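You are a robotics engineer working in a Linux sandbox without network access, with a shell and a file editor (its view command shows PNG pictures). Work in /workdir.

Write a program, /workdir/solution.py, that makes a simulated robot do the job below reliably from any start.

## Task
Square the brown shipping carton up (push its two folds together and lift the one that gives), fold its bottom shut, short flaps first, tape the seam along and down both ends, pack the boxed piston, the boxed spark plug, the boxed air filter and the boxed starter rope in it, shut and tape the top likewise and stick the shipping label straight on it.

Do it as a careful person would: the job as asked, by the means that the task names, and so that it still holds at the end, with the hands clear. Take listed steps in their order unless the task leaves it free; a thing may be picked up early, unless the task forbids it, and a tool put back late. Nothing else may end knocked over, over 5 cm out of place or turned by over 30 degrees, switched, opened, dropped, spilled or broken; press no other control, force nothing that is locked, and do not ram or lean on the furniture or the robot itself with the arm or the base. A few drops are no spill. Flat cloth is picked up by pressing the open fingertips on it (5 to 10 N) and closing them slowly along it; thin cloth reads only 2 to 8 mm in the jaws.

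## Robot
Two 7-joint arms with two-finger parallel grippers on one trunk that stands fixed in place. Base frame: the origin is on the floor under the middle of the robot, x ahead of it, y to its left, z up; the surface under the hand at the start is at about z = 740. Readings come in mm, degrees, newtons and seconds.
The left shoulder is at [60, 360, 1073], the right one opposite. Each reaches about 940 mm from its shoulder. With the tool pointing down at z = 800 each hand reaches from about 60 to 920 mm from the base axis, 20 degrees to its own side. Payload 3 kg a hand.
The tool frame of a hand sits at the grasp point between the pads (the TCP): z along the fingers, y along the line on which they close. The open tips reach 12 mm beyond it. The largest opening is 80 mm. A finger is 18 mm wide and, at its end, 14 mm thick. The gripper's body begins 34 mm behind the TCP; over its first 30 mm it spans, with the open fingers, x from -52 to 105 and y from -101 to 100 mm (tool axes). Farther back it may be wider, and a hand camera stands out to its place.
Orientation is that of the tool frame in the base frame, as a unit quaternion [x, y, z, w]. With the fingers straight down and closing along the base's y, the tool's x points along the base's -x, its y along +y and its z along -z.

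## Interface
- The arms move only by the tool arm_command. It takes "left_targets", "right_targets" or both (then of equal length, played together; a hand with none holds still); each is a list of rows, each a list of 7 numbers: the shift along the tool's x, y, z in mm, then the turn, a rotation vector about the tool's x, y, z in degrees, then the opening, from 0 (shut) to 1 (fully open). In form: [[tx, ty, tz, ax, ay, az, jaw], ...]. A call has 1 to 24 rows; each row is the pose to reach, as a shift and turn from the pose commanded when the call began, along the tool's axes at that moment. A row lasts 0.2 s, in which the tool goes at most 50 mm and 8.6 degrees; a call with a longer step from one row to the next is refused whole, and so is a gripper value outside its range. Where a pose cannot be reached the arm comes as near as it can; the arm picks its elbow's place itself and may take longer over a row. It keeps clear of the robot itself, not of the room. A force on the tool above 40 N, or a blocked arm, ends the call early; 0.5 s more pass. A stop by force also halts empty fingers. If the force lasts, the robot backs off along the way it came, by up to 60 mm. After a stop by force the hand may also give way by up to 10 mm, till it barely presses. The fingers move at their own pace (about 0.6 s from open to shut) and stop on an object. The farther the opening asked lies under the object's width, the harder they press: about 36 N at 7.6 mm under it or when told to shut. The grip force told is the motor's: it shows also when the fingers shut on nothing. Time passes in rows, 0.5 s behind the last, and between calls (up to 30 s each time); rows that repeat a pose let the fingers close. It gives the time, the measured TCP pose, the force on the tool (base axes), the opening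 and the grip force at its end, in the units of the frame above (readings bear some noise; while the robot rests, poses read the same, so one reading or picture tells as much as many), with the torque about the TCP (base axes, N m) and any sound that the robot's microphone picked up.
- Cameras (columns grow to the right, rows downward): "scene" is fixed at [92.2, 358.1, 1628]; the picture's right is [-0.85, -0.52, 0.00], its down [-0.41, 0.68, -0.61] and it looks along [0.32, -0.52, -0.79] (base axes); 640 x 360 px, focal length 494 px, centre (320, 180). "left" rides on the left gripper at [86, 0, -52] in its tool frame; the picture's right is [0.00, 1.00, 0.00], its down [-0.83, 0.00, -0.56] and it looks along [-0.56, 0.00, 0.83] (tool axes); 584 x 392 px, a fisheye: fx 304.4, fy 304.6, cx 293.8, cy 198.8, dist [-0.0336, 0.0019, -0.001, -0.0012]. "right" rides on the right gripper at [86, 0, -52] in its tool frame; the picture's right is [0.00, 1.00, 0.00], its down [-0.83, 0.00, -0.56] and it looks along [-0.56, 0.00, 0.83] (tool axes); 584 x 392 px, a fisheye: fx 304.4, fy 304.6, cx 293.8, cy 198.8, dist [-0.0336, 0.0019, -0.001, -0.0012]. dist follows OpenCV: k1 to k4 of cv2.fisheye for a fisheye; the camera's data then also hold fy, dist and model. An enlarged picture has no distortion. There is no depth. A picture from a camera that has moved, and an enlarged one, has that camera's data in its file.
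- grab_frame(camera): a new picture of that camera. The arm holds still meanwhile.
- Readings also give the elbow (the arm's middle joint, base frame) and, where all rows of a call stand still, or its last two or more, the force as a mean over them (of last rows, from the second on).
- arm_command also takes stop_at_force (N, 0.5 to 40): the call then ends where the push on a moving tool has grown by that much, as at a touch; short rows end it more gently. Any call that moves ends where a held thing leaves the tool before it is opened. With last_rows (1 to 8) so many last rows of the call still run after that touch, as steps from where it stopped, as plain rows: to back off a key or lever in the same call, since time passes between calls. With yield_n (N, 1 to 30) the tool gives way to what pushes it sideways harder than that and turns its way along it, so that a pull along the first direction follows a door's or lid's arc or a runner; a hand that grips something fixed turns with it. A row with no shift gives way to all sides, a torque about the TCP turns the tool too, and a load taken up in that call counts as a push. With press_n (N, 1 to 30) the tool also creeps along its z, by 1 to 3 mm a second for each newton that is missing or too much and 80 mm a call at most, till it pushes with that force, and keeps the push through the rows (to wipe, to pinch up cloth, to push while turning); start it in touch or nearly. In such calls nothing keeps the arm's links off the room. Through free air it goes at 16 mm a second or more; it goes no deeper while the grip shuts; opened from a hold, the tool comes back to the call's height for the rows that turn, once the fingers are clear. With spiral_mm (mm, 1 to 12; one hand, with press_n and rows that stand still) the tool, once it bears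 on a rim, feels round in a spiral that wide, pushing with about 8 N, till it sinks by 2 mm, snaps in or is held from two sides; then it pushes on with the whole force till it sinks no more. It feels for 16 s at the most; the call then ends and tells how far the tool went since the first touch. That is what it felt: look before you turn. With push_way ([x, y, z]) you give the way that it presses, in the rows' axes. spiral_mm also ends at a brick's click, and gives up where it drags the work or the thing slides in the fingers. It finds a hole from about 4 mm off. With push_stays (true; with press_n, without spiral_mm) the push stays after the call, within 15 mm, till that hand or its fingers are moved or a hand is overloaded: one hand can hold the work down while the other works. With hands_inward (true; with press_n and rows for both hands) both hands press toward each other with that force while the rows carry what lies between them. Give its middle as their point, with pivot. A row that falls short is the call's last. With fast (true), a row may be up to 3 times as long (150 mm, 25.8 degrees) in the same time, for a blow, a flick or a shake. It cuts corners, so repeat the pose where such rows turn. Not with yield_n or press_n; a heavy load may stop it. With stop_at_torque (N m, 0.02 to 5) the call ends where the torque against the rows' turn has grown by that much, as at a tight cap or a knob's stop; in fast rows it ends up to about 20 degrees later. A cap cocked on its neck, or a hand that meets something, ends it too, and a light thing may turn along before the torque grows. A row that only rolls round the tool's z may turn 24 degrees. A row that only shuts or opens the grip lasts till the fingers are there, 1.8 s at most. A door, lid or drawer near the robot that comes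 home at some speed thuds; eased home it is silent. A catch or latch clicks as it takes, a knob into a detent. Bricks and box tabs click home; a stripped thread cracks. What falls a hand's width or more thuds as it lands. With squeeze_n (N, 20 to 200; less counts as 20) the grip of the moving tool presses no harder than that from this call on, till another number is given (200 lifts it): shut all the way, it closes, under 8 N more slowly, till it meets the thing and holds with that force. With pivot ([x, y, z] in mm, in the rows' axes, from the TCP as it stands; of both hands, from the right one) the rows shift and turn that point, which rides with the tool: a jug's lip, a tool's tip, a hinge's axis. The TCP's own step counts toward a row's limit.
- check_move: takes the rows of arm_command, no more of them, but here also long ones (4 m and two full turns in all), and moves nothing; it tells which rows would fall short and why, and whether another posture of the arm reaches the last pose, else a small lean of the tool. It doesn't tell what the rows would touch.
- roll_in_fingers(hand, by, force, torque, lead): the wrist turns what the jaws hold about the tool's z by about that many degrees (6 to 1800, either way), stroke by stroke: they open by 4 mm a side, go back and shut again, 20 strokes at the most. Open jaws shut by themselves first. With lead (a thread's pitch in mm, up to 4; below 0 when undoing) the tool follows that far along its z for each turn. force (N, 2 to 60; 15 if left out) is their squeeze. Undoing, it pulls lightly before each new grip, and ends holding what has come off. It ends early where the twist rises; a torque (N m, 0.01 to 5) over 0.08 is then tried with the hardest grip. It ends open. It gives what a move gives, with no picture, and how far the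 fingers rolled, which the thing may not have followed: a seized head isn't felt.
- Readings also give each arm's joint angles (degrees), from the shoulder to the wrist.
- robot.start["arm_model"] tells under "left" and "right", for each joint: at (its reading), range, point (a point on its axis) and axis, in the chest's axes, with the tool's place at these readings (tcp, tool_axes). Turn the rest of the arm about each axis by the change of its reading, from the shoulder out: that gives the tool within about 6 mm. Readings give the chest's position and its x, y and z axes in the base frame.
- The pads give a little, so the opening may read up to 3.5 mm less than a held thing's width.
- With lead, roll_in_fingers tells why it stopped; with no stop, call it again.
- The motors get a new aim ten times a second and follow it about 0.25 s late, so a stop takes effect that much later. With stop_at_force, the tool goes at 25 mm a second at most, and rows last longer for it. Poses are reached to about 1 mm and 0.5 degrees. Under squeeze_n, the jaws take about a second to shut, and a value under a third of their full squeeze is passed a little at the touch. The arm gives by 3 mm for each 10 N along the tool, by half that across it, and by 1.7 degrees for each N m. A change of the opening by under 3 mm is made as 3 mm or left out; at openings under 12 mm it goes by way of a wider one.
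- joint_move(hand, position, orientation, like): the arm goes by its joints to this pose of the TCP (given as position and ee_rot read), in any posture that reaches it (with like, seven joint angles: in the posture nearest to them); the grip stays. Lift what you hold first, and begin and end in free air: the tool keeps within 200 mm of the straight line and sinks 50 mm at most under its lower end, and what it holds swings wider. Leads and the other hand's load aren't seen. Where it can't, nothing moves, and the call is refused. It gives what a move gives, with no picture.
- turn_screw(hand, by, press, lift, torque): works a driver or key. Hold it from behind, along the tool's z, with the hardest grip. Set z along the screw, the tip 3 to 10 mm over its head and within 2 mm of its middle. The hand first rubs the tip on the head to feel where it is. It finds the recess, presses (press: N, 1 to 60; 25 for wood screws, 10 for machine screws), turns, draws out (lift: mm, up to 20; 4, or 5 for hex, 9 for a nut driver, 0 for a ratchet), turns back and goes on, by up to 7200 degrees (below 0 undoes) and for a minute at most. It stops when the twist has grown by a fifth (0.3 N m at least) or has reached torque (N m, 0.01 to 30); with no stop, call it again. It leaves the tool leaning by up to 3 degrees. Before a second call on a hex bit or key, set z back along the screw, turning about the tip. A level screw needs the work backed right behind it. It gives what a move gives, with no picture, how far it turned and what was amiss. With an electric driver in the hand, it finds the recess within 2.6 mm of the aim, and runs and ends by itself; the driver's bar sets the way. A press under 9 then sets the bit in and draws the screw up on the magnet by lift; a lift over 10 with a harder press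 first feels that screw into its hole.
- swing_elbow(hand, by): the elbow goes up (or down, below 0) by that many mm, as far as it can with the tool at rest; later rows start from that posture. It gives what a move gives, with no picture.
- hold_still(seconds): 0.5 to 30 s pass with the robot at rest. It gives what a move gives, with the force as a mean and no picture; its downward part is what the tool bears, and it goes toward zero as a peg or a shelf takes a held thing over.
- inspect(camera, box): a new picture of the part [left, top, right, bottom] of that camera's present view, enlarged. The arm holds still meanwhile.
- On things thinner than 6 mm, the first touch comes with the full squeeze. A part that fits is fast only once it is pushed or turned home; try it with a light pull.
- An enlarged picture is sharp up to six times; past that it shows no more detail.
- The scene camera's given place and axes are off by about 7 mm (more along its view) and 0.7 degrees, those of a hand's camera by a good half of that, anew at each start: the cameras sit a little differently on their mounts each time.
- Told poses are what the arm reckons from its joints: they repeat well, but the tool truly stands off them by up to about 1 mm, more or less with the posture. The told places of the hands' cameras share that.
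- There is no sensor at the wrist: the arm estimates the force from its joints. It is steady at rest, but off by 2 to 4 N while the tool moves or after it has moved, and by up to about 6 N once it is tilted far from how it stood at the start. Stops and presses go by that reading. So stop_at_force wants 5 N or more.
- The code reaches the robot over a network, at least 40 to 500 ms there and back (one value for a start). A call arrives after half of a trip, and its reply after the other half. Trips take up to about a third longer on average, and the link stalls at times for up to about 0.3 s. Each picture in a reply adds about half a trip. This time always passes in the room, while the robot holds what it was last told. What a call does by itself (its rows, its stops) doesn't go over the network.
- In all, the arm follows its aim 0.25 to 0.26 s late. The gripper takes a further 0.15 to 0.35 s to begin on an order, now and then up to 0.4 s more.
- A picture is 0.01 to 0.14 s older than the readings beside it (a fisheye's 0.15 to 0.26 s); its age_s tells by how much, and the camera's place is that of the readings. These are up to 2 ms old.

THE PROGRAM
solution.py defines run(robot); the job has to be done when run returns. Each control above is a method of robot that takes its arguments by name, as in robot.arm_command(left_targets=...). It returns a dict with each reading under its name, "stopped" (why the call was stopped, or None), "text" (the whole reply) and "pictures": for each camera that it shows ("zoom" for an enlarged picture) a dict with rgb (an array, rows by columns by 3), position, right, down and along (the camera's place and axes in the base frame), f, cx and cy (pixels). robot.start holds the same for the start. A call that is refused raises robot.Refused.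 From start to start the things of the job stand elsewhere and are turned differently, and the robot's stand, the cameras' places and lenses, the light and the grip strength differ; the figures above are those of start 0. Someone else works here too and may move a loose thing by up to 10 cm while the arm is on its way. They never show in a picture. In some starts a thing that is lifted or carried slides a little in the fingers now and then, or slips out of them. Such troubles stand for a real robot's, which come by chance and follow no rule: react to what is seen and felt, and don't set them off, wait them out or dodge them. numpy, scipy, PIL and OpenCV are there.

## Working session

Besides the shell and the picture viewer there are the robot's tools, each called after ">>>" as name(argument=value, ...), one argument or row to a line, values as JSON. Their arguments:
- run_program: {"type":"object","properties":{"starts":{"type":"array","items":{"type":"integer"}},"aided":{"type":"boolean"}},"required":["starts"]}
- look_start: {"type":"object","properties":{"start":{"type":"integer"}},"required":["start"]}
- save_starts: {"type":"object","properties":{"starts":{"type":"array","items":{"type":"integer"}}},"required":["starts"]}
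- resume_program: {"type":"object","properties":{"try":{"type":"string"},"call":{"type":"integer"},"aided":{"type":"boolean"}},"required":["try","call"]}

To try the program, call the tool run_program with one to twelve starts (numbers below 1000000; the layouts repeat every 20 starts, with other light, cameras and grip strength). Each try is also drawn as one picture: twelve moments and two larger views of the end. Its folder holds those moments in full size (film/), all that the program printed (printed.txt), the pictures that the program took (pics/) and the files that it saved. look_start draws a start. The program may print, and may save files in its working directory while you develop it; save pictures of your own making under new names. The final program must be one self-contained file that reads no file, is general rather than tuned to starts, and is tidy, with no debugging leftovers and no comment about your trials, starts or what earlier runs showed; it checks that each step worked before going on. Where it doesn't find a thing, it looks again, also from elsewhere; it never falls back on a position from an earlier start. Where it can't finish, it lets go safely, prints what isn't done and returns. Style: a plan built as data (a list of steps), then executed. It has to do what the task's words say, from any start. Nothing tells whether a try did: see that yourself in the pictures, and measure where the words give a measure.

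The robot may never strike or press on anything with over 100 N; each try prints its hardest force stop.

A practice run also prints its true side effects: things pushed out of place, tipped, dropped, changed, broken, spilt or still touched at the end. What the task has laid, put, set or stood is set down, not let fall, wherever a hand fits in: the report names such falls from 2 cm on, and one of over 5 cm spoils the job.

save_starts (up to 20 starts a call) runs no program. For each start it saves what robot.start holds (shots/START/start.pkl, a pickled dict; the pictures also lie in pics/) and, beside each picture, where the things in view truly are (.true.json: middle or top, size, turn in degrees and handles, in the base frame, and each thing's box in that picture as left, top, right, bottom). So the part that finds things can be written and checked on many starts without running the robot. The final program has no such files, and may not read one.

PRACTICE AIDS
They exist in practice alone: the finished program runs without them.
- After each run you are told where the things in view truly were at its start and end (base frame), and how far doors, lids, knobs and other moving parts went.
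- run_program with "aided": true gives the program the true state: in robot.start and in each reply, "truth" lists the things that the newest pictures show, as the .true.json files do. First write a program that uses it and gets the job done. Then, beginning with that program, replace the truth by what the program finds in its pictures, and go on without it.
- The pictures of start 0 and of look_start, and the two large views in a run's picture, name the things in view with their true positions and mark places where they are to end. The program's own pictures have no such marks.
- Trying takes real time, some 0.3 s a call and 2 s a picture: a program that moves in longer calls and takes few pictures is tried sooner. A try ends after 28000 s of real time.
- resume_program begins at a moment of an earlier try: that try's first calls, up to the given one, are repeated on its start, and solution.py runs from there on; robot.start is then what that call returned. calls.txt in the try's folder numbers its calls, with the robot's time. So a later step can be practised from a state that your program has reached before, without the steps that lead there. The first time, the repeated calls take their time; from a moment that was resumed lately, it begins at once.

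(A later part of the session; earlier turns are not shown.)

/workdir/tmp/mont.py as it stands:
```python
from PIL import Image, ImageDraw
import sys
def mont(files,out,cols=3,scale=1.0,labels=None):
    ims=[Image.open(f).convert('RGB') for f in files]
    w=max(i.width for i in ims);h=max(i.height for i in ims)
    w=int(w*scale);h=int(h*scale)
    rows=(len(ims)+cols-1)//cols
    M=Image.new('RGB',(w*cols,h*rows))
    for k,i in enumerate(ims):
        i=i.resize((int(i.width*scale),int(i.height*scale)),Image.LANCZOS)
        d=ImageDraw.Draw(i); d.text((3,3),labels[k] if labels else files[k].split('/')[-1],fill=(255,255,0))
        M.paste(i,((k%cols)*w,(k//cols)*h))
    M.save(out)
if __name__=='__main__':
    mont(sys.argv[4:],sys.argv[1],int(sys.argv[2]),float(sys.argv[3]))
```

View /workdir/tmp/scenes.png

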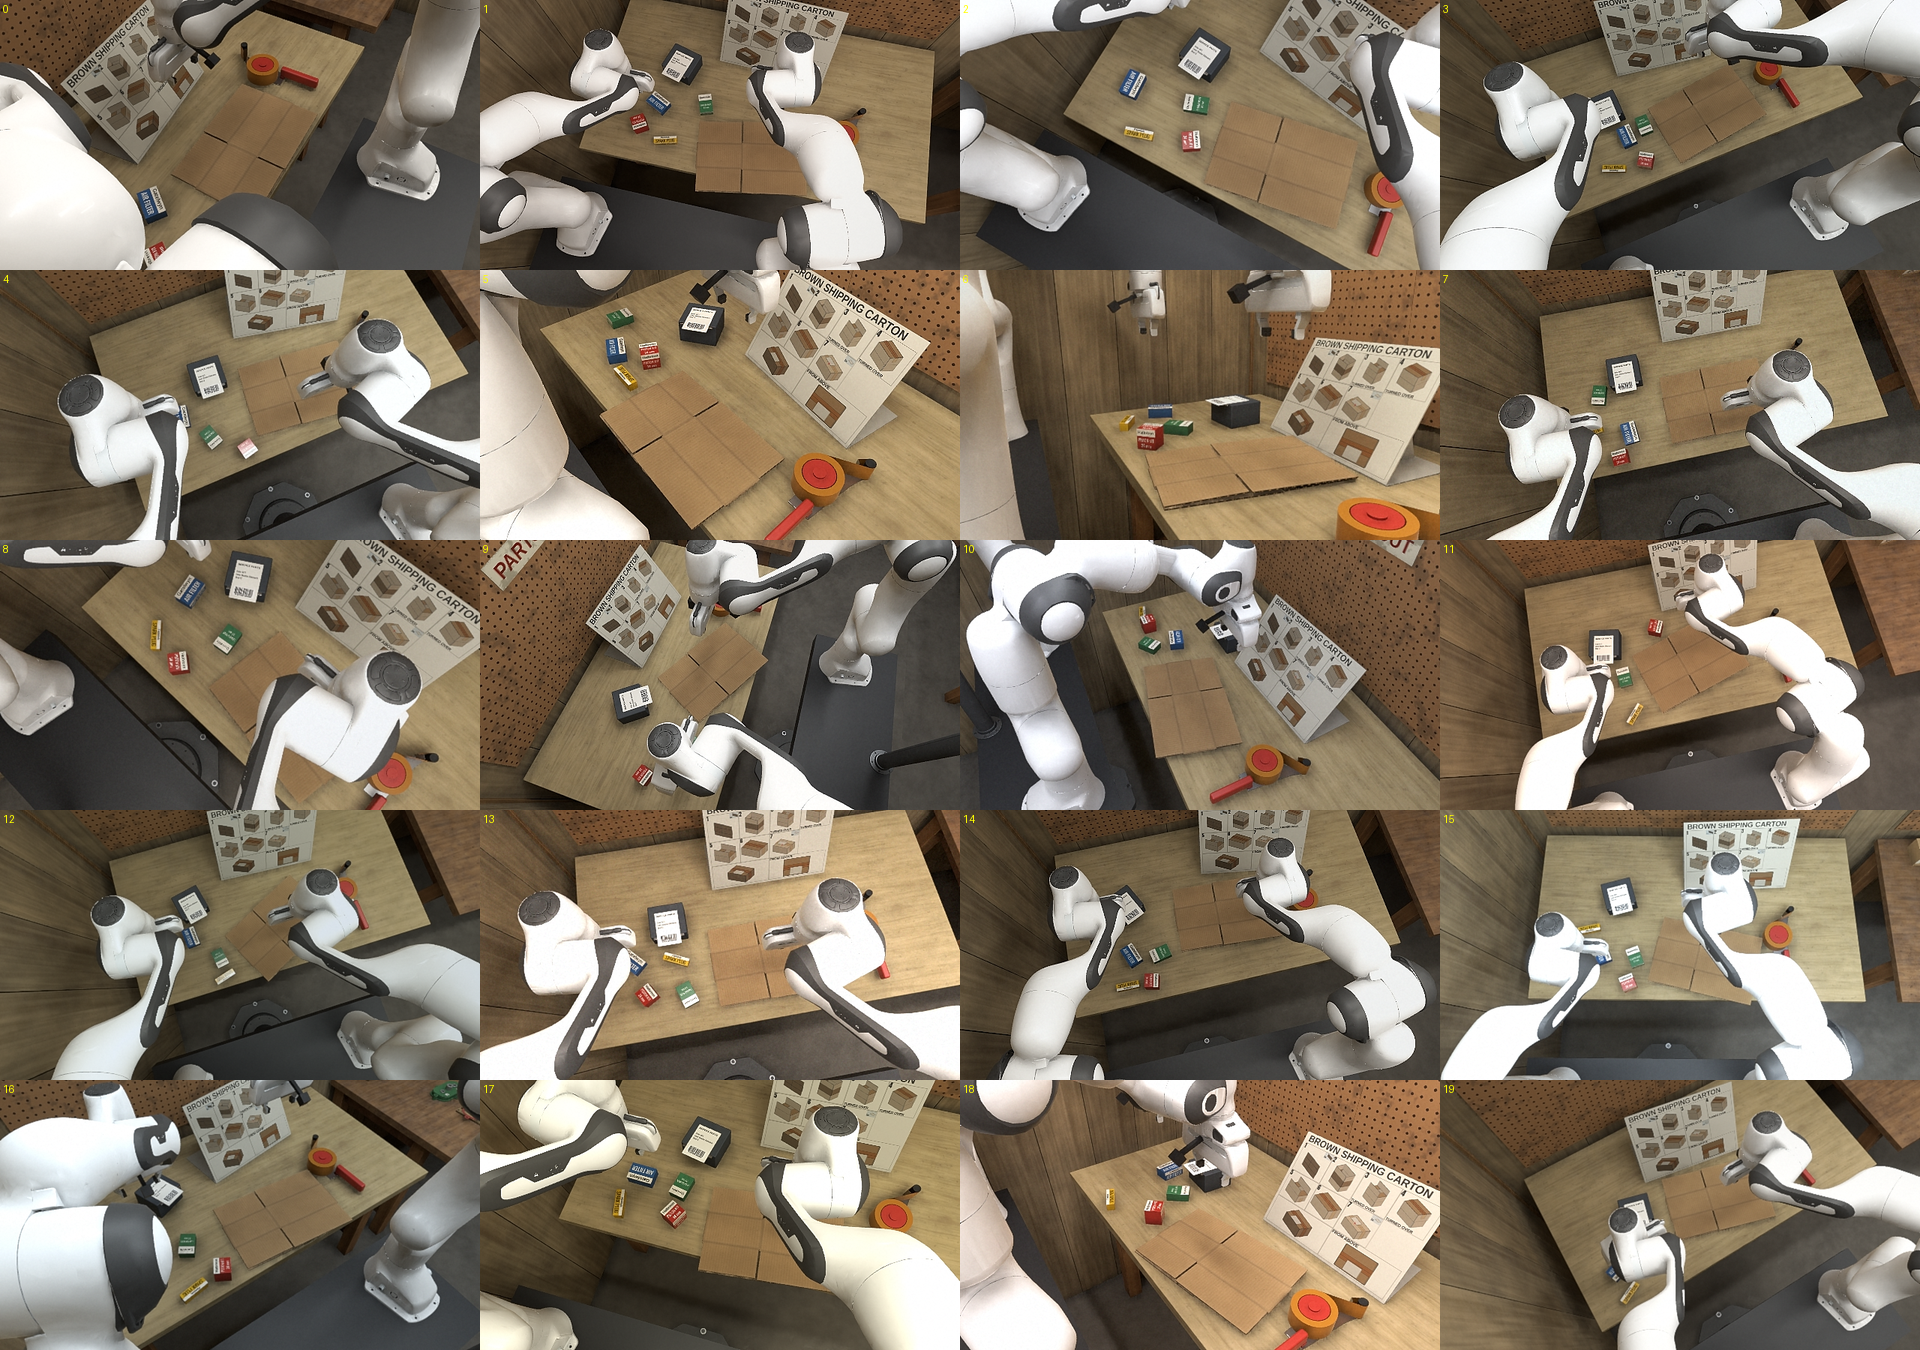

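```bash
cd /workdir; mkdir -p dev; cat > dev/base.py <<'E'
import numpy as np, cv2, json, pickle
from scipy.spatial.transform import Rotation as Rot, Slerp
from PIL import Image
np.set_printoptions(precision=1, suppress=True, linewidth=200)
A = lambda *v: np.array(v, float)
def unit(v):
    v = np.asarray(v, float); return v / np.linalg.norm(v)
def frame(z, x=None, y=None):
    z = unit(z)
    if x is not None:
        x = unit(np.asarray(x, float) - z * np.dot(x, z)); y = np.cross(z, x)
    else:
        y = unit(np.asarray(y, float) - z * np.dot(y, z)); x = np.cross(y, z)
    return np.column_stack([x, y, z])
def rot(axis, deg):
    return Rot.from_rotvec(unit(axis) * np.radians(deg)).as_matrix()
DOWN = frame([0, 0, -1], x=[-1, 0, 0])
def down(yaw): return rot([0, 0, 1], yaw) @ DOWN
class Bot:
    def __init__(s, robot):
        s.r = robot; s.last = robot.start; s.n = 0
        s.cmd = {h: s.pose(h) for h in ('left', 'right')}
        s.jaw = {h: min(1, s.last[h + '_gripper_width'] / 80) for h in ('left', 'right')}
    def pose(s, h):
        return np.array(s.last[h + '_position'], float), Rot.from_quat(s.last[h + '_ee_rot']).as_matrix()
    def sync(s, h=None):
        for k in ([h] if h else ('left', 'right')): s.cmd[k] = s.pose(k)
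    def path(s, paths, speed=45, turn=8, **kw):
        """paths: {hand: [(p,R,jaw),...]} equal numbers of waypoints"""
        hands = list(paths); n = len(paths[hands[0]])
        rows = {h: [] for h in hands}
        prev = {h: (*s.cmd[h], s.jaw[h]) for h in hands}
        for i in range(n):
            k = 1; tg = {}
            for h in hands:
                p, R, j = paths[h][i]
                p = prev[h][0] if p is None else np.asarray(p, float); R = prev[h][1] if R is None else R; j = prev[h][2] if j is None else j
                tg[h] = (p, R, j)
                k = max(k, int(np.ceil(np.linalg.norm(p - prev[h][0]) / speed)), int(np.ceil(np.degrees(Rot.from_matrix(prev[h][1].T @ R).magnitude()) / turn)))
            for h in hands:
                p0, R0, j0 = prev[h]; p, R, j = tg[h]
                rv = Rot.from_matrix(R0.T @ R).as_rotvec()
                for t in np.arange(1, k + 1) / k:
                    rows[h].append((p0 + t * (p - p0), R0 @ Rot.from_rotvec(rv * t).as_matrix(), j))
                prev[h] = tg[h]
        N = len(rows[hands[0]]); i = 0
        while i < N:
            m = 24
            for h in hands:
                for q, (p, R, j) in enumerate(rows[h][i:i + 24]):
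                    if np.degrees(Rot.from_matrix(s.cmd[h][1].T @ R).magnitude()) > 150: m = min(m, q); break
            args = {}
            for h in hands:
                p0, R0 = s.cmd[h]
                args[h + '_targets'] = [[*map(float, R0.T @ (p - p0)), *map(float, Rot.from_matrix(R0.T @ R).as_rotvec(degrees=True)), float(j)] for p, R, j in rows[h][i:i + m]]
            s.last = s.r.arm_command(**args, **kw)
            for h in hands:
                p, R, j = rows[h][i:i + m][-1]; s.cmd[h] = (p, R); s.jaw[h] = j
            if s.last['stopped']:
                print('STOP', s.last['stopped'])
                for h in hands: s.sync(h)
                return s.last['stopped']
            i += m
        for h in hands:
            p, R = s.pose(h)
            e = np.linalg.norm(p - s.cmd[h][0]); a = np.degrees(Rot.from_matrix(R.T @ s.cmd[h][1]).magnitude())
            if e > 4 or a > 3: print('  off', h, p - s.cmd[h][0], round(a, 1))
    def go(s, h, p=None, R=None, j=None, **kw):
        return s.path({h: [(p, R, j)]}, **kw)
    def jm(s, h, p, R, like=None):
        kw = {'like': [float(v) for v in like]} if like is not None else {}
        s.last = s.r.joint_move(hand=h, position=[float(v) for v in p], orientation=[float(v) for v in Rot.from_matrix(R).as_quat()], **kw)
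        s.sync(h)
    def show(s, h, tag=''):
        l = s.last
        print(f"[{l['time']:.1f}] {tag} {h} p{A(*l[h+'_position'])} F{A(*l[h+'_wrist_force'])} T{l[h+'_torque']} w{l[h+'_gripper_width']} ff{l[h+'_finger_force']} q{A(*l[h+'_joint angles'])}")
    def snap(s, cam, name=None, box=None):
        r = s.r.grab_frame(camera=cam) if box is None else s.r.inspect(camera=cam, box=[int(b) for b in box])
        pic = r['pictures'][cam if box is None else 'zoom']
        s.rep = r
        if name:
            Image.fromarray(pic['rgb']).save(name + '.png'); pickle.dump(pic, open(name + '.pkl', 'wb'))
        return pic
CAM_P = A(86, 0, -52); CAM_ALONG = A(-0.562, 0, 0.827); CAM_DOWN = A(-0.827, 0, -0.562)
CAM_R = np.column_stack([A(0, 1, 0), CAM_DOWN, CAM_ALONG])
def look_pose(eye, target, down_hint):
    z = unit(A(*target) - A(*eye)); C = frame(z, y=down_hint)
    R = C @ CAM_R.T
    return A(*eye) - R @ CAM_P, R
def truth(rep):
    t = rep.get('truth')
    if isinstance(t, dict): t = t['things']
    return {x['name']: x for x in t or []}
E
cat > dev/mk.sh <<'E'
#!/bin/bash
cd /workdir; cat "$@" > solution.py; python3 -m py_compile solution.py && echo ok
E
chmod +x dev/mk.sh
cat > dev/e1.py <<'E'
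def run(robot):
    b = Bot(robot)
    print(type(robot.start.get('truth')), [m for m in dir(robot) if not m.startswith('_')])
    # leaflet
    p, R = look_pose([560, -188, 1060], [842, -188, 873], [0, 0, 1])
    p, R = A(590, -188, 1060), rot([0,1,0], -15) @ DOWN
    b.go('right', p, R); b.show('right'); print(b.last['text']); print(b.last.keys(), b.last['pictures'].keys())
    b.snap('right', 'leaf')
    b.snap('right', 'leaf_z0', [130, 60, 300, 200]); b.snap('right', 'leaf_z1', [290, 60, 460, 200])
    b.snap('right', 'leaf_z2', [130, 170, 300, 310]); b.snap('right', 'leaf_z3', [290, 170, 460, 310])
    print(b.rep['text'])
    # gun
    p, R = look_pose([480, -506, 1080], [494, -506, 769], [1, 0, 0])
    b.go('right', p, R); b.show('right'); b.snap('right', 'gun_top')
    b.snap('right', 'gun_top_z0', [200, 30, 390, 200]); b.snap('right', 'gun_top_z1', [200, 170, 390, 340])
    p, R = look_pose([660, 100, 1050], [659, 170, 815], [1, 0, 0])
    b.go('left', p, R); b.show('left'); b.snap('left', 'feeder'); b.snap('left', 'feeder_z', [190, 100, 400, 300])
    b.snap('scene', 'scene')
E
dev/mk.sh dev/base.py dev/e1.py
```

```text
ok
```

>>> run_program(
  starts=[1],
  aided=true,
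)

```text
start 1: the program ran to its end; ended at 12 s after 14 calls; force stops 0; side effects: none; picture: runs/003_start1/film.png
truly, at the start (base frame, mm): brown shipping carton middle [370.0, -94.0, 742.0], turned -80.0 degrees; boxed piston middle [414.0, 261.0, 768.0], turned 123.0 degrees; brown shipping carton inside top [326.0, -101.0, 828.0], turned -80.0 degrees; boxed spark plug middle [376.0, 151.0, 753.0], turned -75.0 degrees; boxed air filter middle [515.0, 216.0, 757.0], turned -117.0 degrees; boxed starter rope middle [550.0, 36.0, 755.0], turned -71.0 degrees; shipping label middle [659.0, 170.0, 815.0], turned -106.0 degrees; brown shipping carton back top flap middle [492.0, -244.0, 752.0], turned to 0.0 degrees (shut 90.0, open 0.0); brown shipping carton back wall middle [400.0, -261.0, 752.0], turned to 178.0 degrees (shut 90.0, open 0.0); brown shipping carton front top flap middle [462.0, -77.0, 742.0], turned to 0.0 degrees (shut 90.0, open 0.0); label feeder middle [684.0, 163.0, 777.0], turned -106.0 degrees; brown shipping carton left top flap middle [452.0, -43.0, 749.0], turned to 0.0 degrees (shut 90.0, open 0.0); carton leaflet middle [842.0, -188.0, 873.0], turned -92.0 degrees; brown shipping carton back bottom flap middle [307.0, -277.0, 752.0], turned to 0.0 degrees (shut 90.0, open 0.0); brown shipping carton left wall middle [364.0, -59.0, 749.0], turned to 2.0 degrees (shut 90.0, open 0.0); red tape gun middle [494.0, -506.0, 769.0], turned 2.0 degrees
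truly, at the end (base frame, mm): brown shipping carton middle [370.0, -94.0, 742.0], turned -80.0 degrees; boxed piston middle [414.0, 261.0, 768.0], turned 123.0 degrees; brown shipping carton inside top [326.0, -101.0, 828.0], turned -80.0 degrees; boxed spark plug middle [376.0, 151.0, 753.0], turned -75.0 degrees; boxed air filter middle [515.0, 216.0, 757.0], turned -117.0 degrees; boxed starter rope middle [550.0, 36.0, 755.0], turned -71.0 degrees; shipping label middle [659.0, 170.0, 815.0], turned -106.0 degrees; label feeder middle [684.0, 163.0, 777.0], turned -106.0 degrees; red tape gun middle [494.0, -506.0, 769.0], turned 2.0 degrees; brown shipping carton right top flap middle [494.0, -280.0, 745.0], turned to -0.0 degrees (shut 90.0, open 0.0); brown shipping carton right wall middle [406.0, -296.0, 745.0], turned to 2.0 degrees (shut 90.0, open 0.0); brown shipping carton back top flap middle [492.0, -244.0, 752.0], turned to 0.0 degrees (shut 90.0, open 0.0); brown shipping carton left top flap middle [452.0, -43.0, 749.0], turned to 0.0 degrees (shut 90.0, open 0.0); brown shipping carton back wall middle [400.0, -261.0, 752.0], turned to 178.0 degrees (shut 90.0, open 0.0); brown shipping carton right bottom flap middle [317.0, -311.0, 745.0], turned to -0.0 degrees (shut 90.0, open 0.0); brown shipping carton front top flap middle [462.0, -77.0, 742.0], turned to 0.0 degrees (shut 90.0, open 0.0)
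truly, parts that move: brown shipping carton back top flap turns from 90 (shut) to 0 (open) degrees: 0 at the start, 0 to 0 on the way, 0 at the end; brown shipping carton back wall turns from 90 (shut) to 0 (open) degrees: 178 at the start, 178 to 178 on the way, 178 at the end; brown shipping carton front top flap turns from 90 (shut) to 0 (open) degrees: 0 at the start, 0 to 0 on the way, 0 at the end; brown shipping carton left top flap turns from 90 (shut) to 0 (open) degrees: 0 at the start, 0 to 0 on the way, 0 at the end; brown shipping carton back bottom flap turns from 90 (shut) to 0 (open) degrees: 0 at the start, 0 to 0 on the way, 0 at the end; brown shipping carton left wall turns from 90 (shut) to 0 (open) degrees: 2 at the start, 2 to 2 on the way, 2 at the end; brown shipping carton right top flap turns from 90 (shut) to 0 (open) degrees: -0 at the start, -0 to -0 on the way, -0 at the end; brown shipping carton right wall turns from 90 (shut) to 0 (open) degrees: 2 at the start, 2 to 2 on the way, 2 at the end
<class 'list'> ['Refused', 'start']
[1.0]  right p[ 590.1 -187.8 1059.7] F[ 0.2 -1.6  0.9] T[0.22, -0.05, 0.13] w80.0 ff0.1 q[ 11.4  -3.9   7.5 129.1  -6.9  41.   23.6]
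time: 1.0
left_position: [461.1, 269.3, 1000.4]
left_ee_rot: [-0.001, 1.0, 0.0, 0.0]
left_wrist_force: [0.2, 0.1, 0.3]
left_torque: [0.0, 0.02, 0.01]
left_gripper_width: 80.0
left_finger_force: 0.1
left_joint angles: [6.5, -18.2, 6.3, 149.4, 2.6, 48.7, 10.8]
left_elbow: [38.0, 353.0, 1398.9]
right_position: [590.1, -187.8, 1059.7]
right_ee_rot: [0.0, 0.992, -0.002, 0.129]
right_wrist_force: [0.2, -1.6, 0.9]
right_torque: [0.22, -0.05, 0.13]
right_gripper_width: 80.0
right_finger_force: 0.1
right_joint angles: [11.4, -3.9, 7.5, 129.1, -6.9, 41.0, 23.6]
right_elbow: [117.0, -338.2, 1394.1]
right joints allow a turn about the tool's z of: [90.0, -230.0]
chest position: [0.2, -0.0, 1072.9]
chest axes: [[1.0, -0.0001, 0.0], [0.0001, 1.0, 0.0], [0.0, 0.0, 1.0]]
dict_keys(['stopped', 'text', 'time', 'left_position', 'left_ee_rot', 'left_wrist_force', 'left_torque', 'left_gripper_width', 'left_finger_force', 'left_joint angles', 'left_elbow', 'right_position', 'right_ee_rot', 'right_wrist_force', 'right_torque', 'right_gripper_width', 'right_finger_force', 'right_joint angles', 'right_elbow', "right joints allow a turn about the tool's z of", 'chest position', 'chest axes', 'truth', 'pictures']) dict_keys([])
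2.88 times; it has an f, cx and cy of its own
[6.1]  right p[ 524.5 -506.3  991.4] F[2.7 0.7 1.2] T[0.02, 0.42, -0.1] w80.0 ff0.0 q[ -5.1  13.3 -10.1 111.3  -5.4  86.  -13.7]
  off left [-17.4   9.8   2.9] 3.1
[10.5]  left p[684.1 135.9 965.2] F[0.6 0.1 0.6] T[-0.27, 0.06, -0.01] w80.0 ff0.2 q[ 17.4  62.    8.1  35.   -7.6 118.   26.9]
```

```bash
cd /workdir; ls runs/003_start1 runs/003_start1/pics; cat runs/003_start1/calls.txt | cut -c1-200; cd runs/003_start1; python3 ../../tmp/mont.py ../../tmp/a.png 2 1.0 leaf_z0.png leaf_z1.png leaf_z2.png leaf_z3.png;  python3 ../../tmp/mont.py ../../tmp/b.png 3 1.0 leaf.png gun_top.png gun_top_z0.png gun_top_z1.png feeder.png feeder_z.png
```

```text
runs/003_start1:
calls.txt
feeder.pkl
feeder.png
feeder_z.pkl
feeder_z.png
film
film.png
gun_top.pkl
gun_top.png
gun_top_z0.pkl
gun_top_z0.png
gun_top_z1.pkl
gun_top_z1.png
leaf.pkl
leaf.png
leaf_z0.pkl
leaf_z0.png
leaf_z1.pkl
leaf_z1.png
leaf_z2.pkl
leaf_z2.png
leaf_z3.pkl
leaf_z3.png
pics
printed.txt
scene.pkl
scene.png
solution.py

runs/003_start1/pics:
000_left.json
000_left.png
000_right.json
000_right.png
000_scene.json
000_scene.png
002_right.json
002_right.png
003_zoom.json
003_zoom.png
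004_zoom.json
004_zoom.png
005_zoom.json
005_zoom.png
006_zoom.json
006_zoom.png
009_right.json
009_right.png
010_zoom.json
010_zoom.png
011_zoom.json
011_zoom.png
013_left.json
013_left.png
014_zoom.json
014_zoom.png
015_scene.json
015_scene.png
1 1.0 s arm_command
2 1.2 s grab_frame
3 1.6 s inspect
4 2.2 s inspect
5 2.9 s inspect
6 3.4 s inspect
7 6.1 s arm_command
8 6.3 s grab_frame
9 6.8 s inspect
10 7.3 s inspect
11 10.5 s arm_command
12 10.7 s grab_frame
13 11.1 s inspect
14 11.7 s grab_frame
```

View /workdir/tmp/a.png

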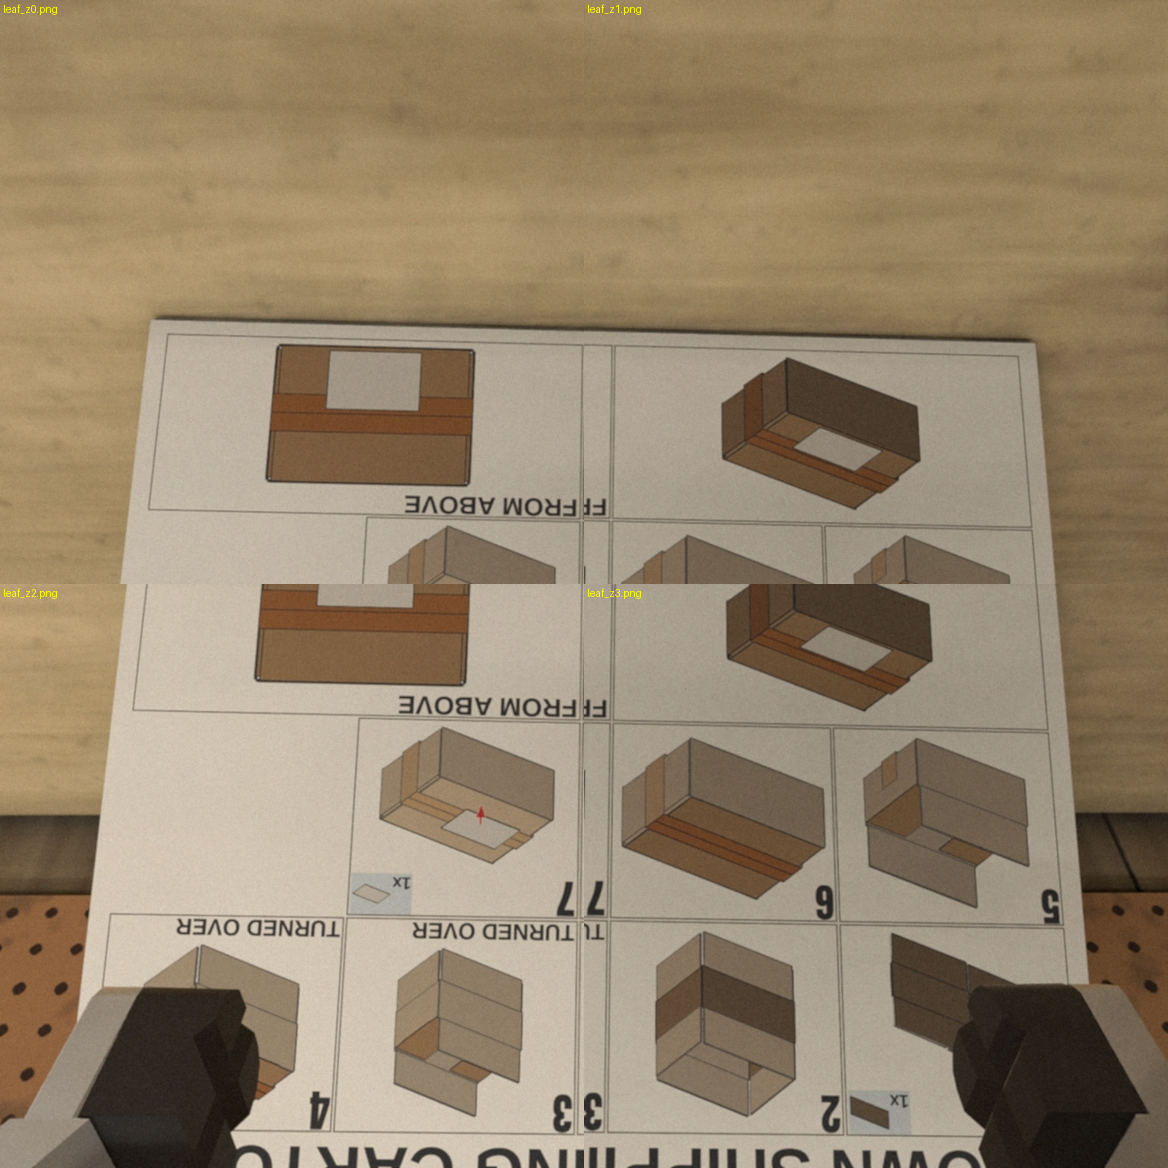

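View /workdir/tmp/b.png

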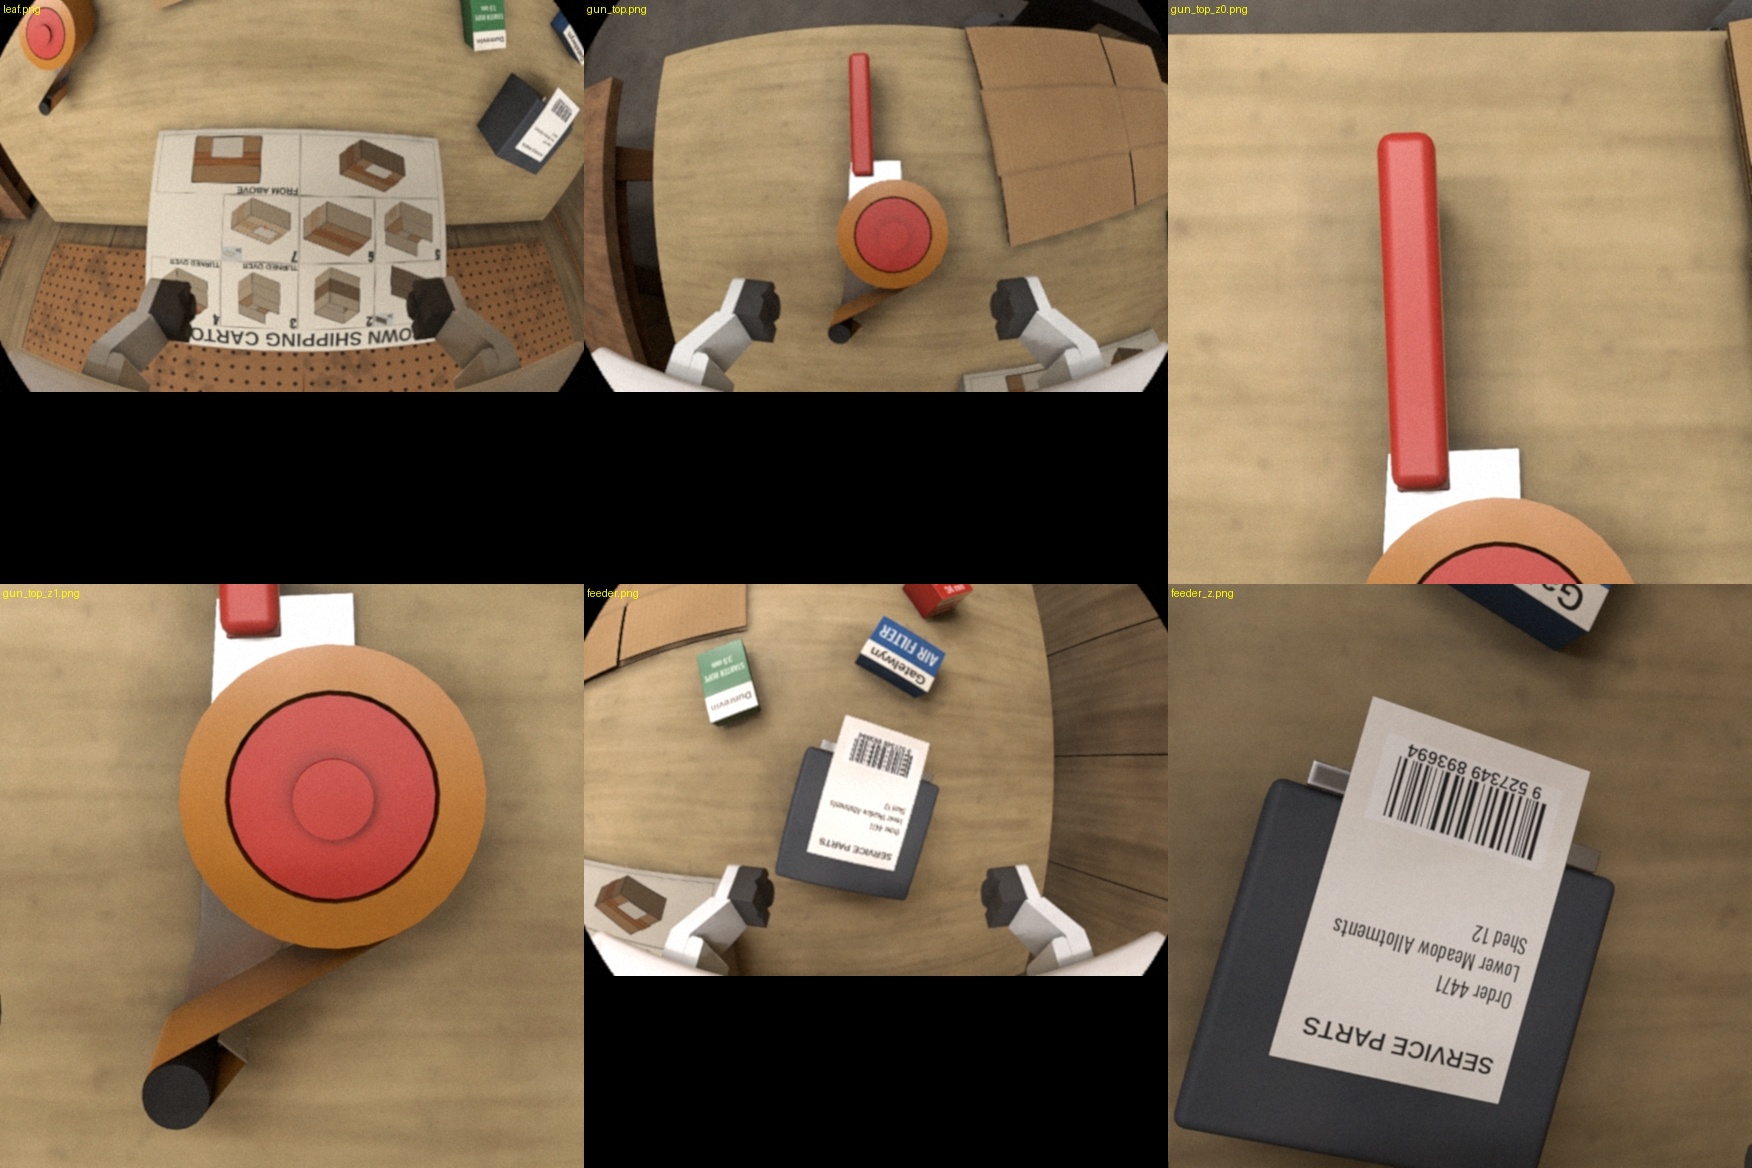

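View /workdir/runs/003_start1/film.png

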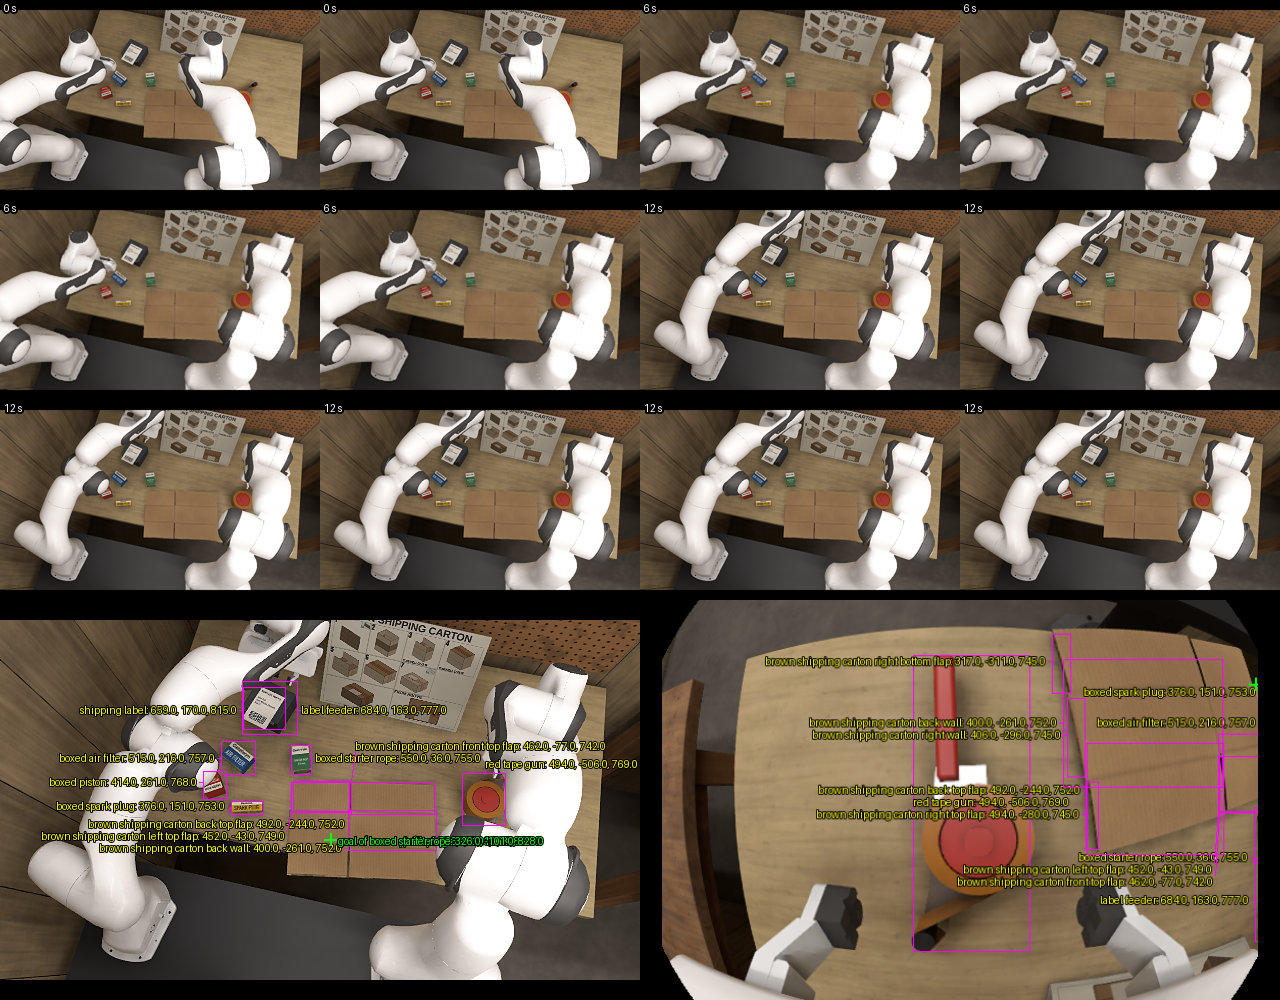

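```bash
cd /workdir; cat > dev/e2.py <<'E'
def zoomat(b, cam, name, P, half):
    pic = b.snap(cam)
    d = A(*P) - pic['position']; x, y, z = d @ pic['right'], d @ pic['down'], d @ pic['along']
    if 'dist' in pic:
        r = np.hypot(x, y); th = np.arctan2(r, z); k = th / max(r, 1e-9)
        u, v = pic['cx'] + pic['f'] * x * k, pic['cy'] + pic['f'] * y * k
    else: u, v = pic['cx'] + pic['f'] * x / z, pic['cy'] + pic['f'] * y / z
    h = half / np.linalg.norm(d) * pic['f']; H, W = pic['rgb'].shape[:2]
    return b.snap(cam, name, [max(0, u - h), max(0, v - h), min(W, u + h), min(H, v + h)])
def run(robot):
    b = Bot(robot)
    tip = A(630, -545, 770)
    views = [([625, -540, 1000], tip, [1, 0, 0]), ([570, -680, 900], tip, [1, 0, 0]), ([600, -400, 920], tip, [1, 0, 0]), ([700, -470, 920], tip, [1, 0, -0.]),
             ([420, -520, 1000], [420, -526, 770], [1, 0, 0]), ([440, -690, 900], [470, -526, 770], [1, 0, 0]), ([400, -380, 920], [450, -526, 770], [1, 0, 0]), ([560, -740, 850], [560, -526, 770], [1, 0, 0])]
    for i, (e, t, dh) in enumerate(views):
        p, R = look_pose(e, t, dh)
        print(i, p, R[:, 2])
        if p[2] < 830: print('low'); continue
        b.go('right', b.cmd['right'][0] + A(0, 0, 40)); b.go('right', p + A(0, 0, 40), R); b.go('right', p, R); b.show('right')
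        b.snap('right', f'g{i}'); zoomat(b, 'right', f'gz{i}', t, 60 if i < 4 else 110)
E
dev/mk.sh dev/base.py dev/e2.py
```

```text
ok
```

>>> run_program(
  starts=[1],
  aided=true,
)

```text
start 1: the program ran to its end; ended at 44 s after 42 calls; force stops 0; side effects: none; picture: runs/004_start1/film.png
truly, at the start (base frame, mm): brown shipping carton middle [370.0, -94.0, 742.0], turned -80.0 degrees; boxed piston middle [414.0, 261.0, 768.0], turned 123.0 degrees; brown shipping carton inside top [326.0, -101.0, 828.0], turned -80.0 degrees; boxed spark plug middle [376.0, 151.0, 753.0], turned -75.0 degrees; boxed air filter middle [515.0, 216.0, 757.0], turned -117.0 degrees; boxed starter rope middle [550.0, 36.0, 755.0], turned -71.0 degrees; shipping label middle [659.0, 170.0, 815.0], turned -106.0 degrees; brown shipping carton back top flap middle [492.0, -244.0, 752.0], turned to 0.0 degrees (shut 90.0, open 0.0); brown shipping carton back wall middle [400.0, -261.0, 752.0], turned to 178.0 degrees (shut 90.0, open 0.0); brown shipping carton front top flap middle [462.0, -77.0, 742.0], turned to 0.0 degrees (shut 90.0, open 0.0); label feeder middle [684.0, 163.0, 777.0], turned -106.0 degrees; brown shipping carton left top flap middle [452.0, -43.0, 749.0], turned to 0.0 degrees (shut 90.0, open 0.0); carton leaflet middle [842.0, -188.0, 873.0], turned -92.0 degrees; brown shipping carton back bottom flap middle [307.0, -277.0, 752.0], turned to 0.0 degrees (shut 90.0, open 0.0); brown shipping carton left wall middle [364.0, -59.0, 749.0], turned to 2.0 degrees (shut 90.0, open 0.0); red tape gun middle [494.0, -506.0, 769.0], turned 2.0 degrees
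truly, at the end (base frame, mm): brown shipping carton middle [370.0, -94.0, 742.0], turned -80.0 degrees; boxed piston middle [414.0, 261.0, 768.0], turned 123.0 degrees; brown shipping carton inside top [326.0, -101.0, 828.0], turned -80.0 degrees; boxed spark plug middle [376.0, 151.0, 753.0], turned -75.0 degrees; boxed air filter middle [515.0, 216.0, 757.0], turned -117.0 degrees; boxed starter rope middle [550.0, 36.0, 755.0], turned -71.0 degrees; shipping label middle [659.0, 170.0, 815.0], turned -106.0 degrees; red tape gun middle [494.0, -506.0, 769.0], turned 2.0 degrees; brown shipping carton right wall middle [406.0, -296.0, 745.0], turned to 2.0 degrees (shut 90.0, open 0.0); brown shipping carton right top flap middle [494.0, -280.0, 745.0], turned to -0.0 degrees (shut 90.0, open 0.0); brown shipping carton right bottom flap middle [317.0, -311.0, 745.0], turned to -0.0 degrees (shut 90.0, open 0.0); brown shipping carton back wall middle [400.0, -261.0, 752.0], turned to 178.0 degrees (shut 90.0, open 0.0); brown shipping carton back top flap middle [492.0, -244.0, 752.0], turned to 0.0 degrees (shut 90.0, open 0.0); brown shipping carton back bottom flap middle [307.0, -277.0, 752.0], turned to 0.0 degrees (shut 90.0, open 0.0); label feeder middle [684.0, 163.0, 777.0], turned -106.0 degrees; brown shipping carton front top flap middle [462.0, -77.0, 742.0], turned to 0.0 degrees (shut 90.0, open 0.0)
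truly, parts that move: brown shipping carton back top flap turns from 90 (shut) to 0 (open) degrees: 0 at the start, 0 to 0 on the way, 0 at the end; brown shipping carton back wall turns from 90 (shut) to 0 (open) degrees: 178 at the start, 178 to 178 on the way, 178 at the end; brown shipping carton front top flap turns from 90 (shut) to 0 (open) degrees: 0 at the start, 0 to 0 on the way, 0 at the end; brown shipping carton left top flap turns from 90 (shut) to 0 (open) degrees: 0 at the start, 0 to 0 on the way, 0 at the end; brown shipping carton back bottom flap turns from 90 (shut) to 0 (open) degrees: 0 at the start, 0 to 0 on the way, 0 at the end; brown shipping carton left wall turns from 90 (shut) to 0 (open) degrees: 2 at the start, 2 to 2 on the way, 2 at the end; brown shipping carton right top flap turns from 90 (shut) to 0 (open) degrees: -0 at the start, -0 to -0 on the way, -0 at the end; brown shipping carton right wall turns from 90 (shut) to 0 (open) degrees: 2 at the start, 2 to 2 on the way, 2 at the end
0 [ 668.9 -542.   909.6] [-0.5 -0.  -0.8]
[5.0]  right p[ 669.1 -542.3  910.1] F[ 1.7 -0.4  0.8] T[0.19, 0.19, -0.06] w80.0 ff0.1 q[ -8.3  47.5  -8.3  69.2  -3.4  95.2 -14.6]
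1 [ 637.8 -626.5  848.5] [-0.3  0.7 -0.7]
[10.8]  right p[ 637.6 -625.9  850.8] F[1.8 0.1 0.7] T[-0.04, 0.45, -0.24] w80.0 ff0.0 q[-34.7  59.5   2.3  60.   23.8 101.5 -44. ]
2 [ 654.5 -458.7  859.3] [-0.4 -0.6 -0.6]
[18.5]  right p[ 653.5 -459.6  859.7] F[ 1.8 -1.   2.4] T[0.41, -0.02, -0.09] w80.0 ff0.1 q[ 15.2  44.6 -16.5  89.9 -27.8  80.2  24. ]
3 [ 703.5 -514.9  830.2] [-0.8 -0.2 -0.5]
  off right [-16.3  18.2  11.1] 12.1
  off right [-15.4  17.5  30.5] 11.8
[24.8]  right p[ 688.1 -497.4  860.7] F[1.  0.7 0.1] T[0.14, 0.13, 0.01] w80.0 ff0.0 q[  2.6  79.2 -19.4  26.6 -12.5 121.1   1.8]
4 [ 461.9 -522.4  908.7] [-0.6 -0.  -0.8]
  off right [-21.   20.6  29. ] 11.7
  off right [-28.5   1.7  -5.1] 12.1
  off right [-23.4  -2.2  -3.9] 11.8
[30.0]  right p[ 438.5 -524.6  904.8] F[ 2.8 -0.9  2.8] T[0.2, 0.28, -0.07] w80.0 ff0.1 q[  4.3   5.1 -21.7 138.2 -16.7  60.  -10. ]
5 [ 494.4 -623.8  847.5] [-0.4  0.7 -0.6]
  off right [-28.6   1.6  -4.6] 12.1
  off right [-10.1   0.1  11.6] 12.0
  off right [-4.2 -3.2 12.5] 12.0
[36.0]  right p[ 490.2 -627.   860. ] F[2.1 0.6 1.1] T[-0.08, 0.41, -0.18] w80.0 ff0.0 q[-18.6  39.  -21.8  97.6  23.3  93.4 -71.3]
6 [ 462.  -435.2  863.3] [-0.4 -0.7 -0.7]
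  off right [-9.7  0.7 10.6] 12.0
  off right [-30.   -4.1 -14. ] 11.8
  off right [-23.9  -7.9 -13. ] 11.7
[42.8]  right p[ 438.1 -443.1  850.3] F[1.4 1.7 2.3] T[0.32, -0.03, 0.1] w80.0 ff0.1 q[ 20.4  12.  -15.5 145.8 -54.2  58.   56.5]
7 [ 601.9 -654.4  818. ] [-0.6  0.8 -0.3]
low
```

```bash
cd /workdir/runs/004_start1; python3 ../../tmp/mont.py ../../tmp/a.png 3 1.0 gz0.png gz1.png gz2.png gz3.png gz5.png gz6.png
```

```text
(no output)
```

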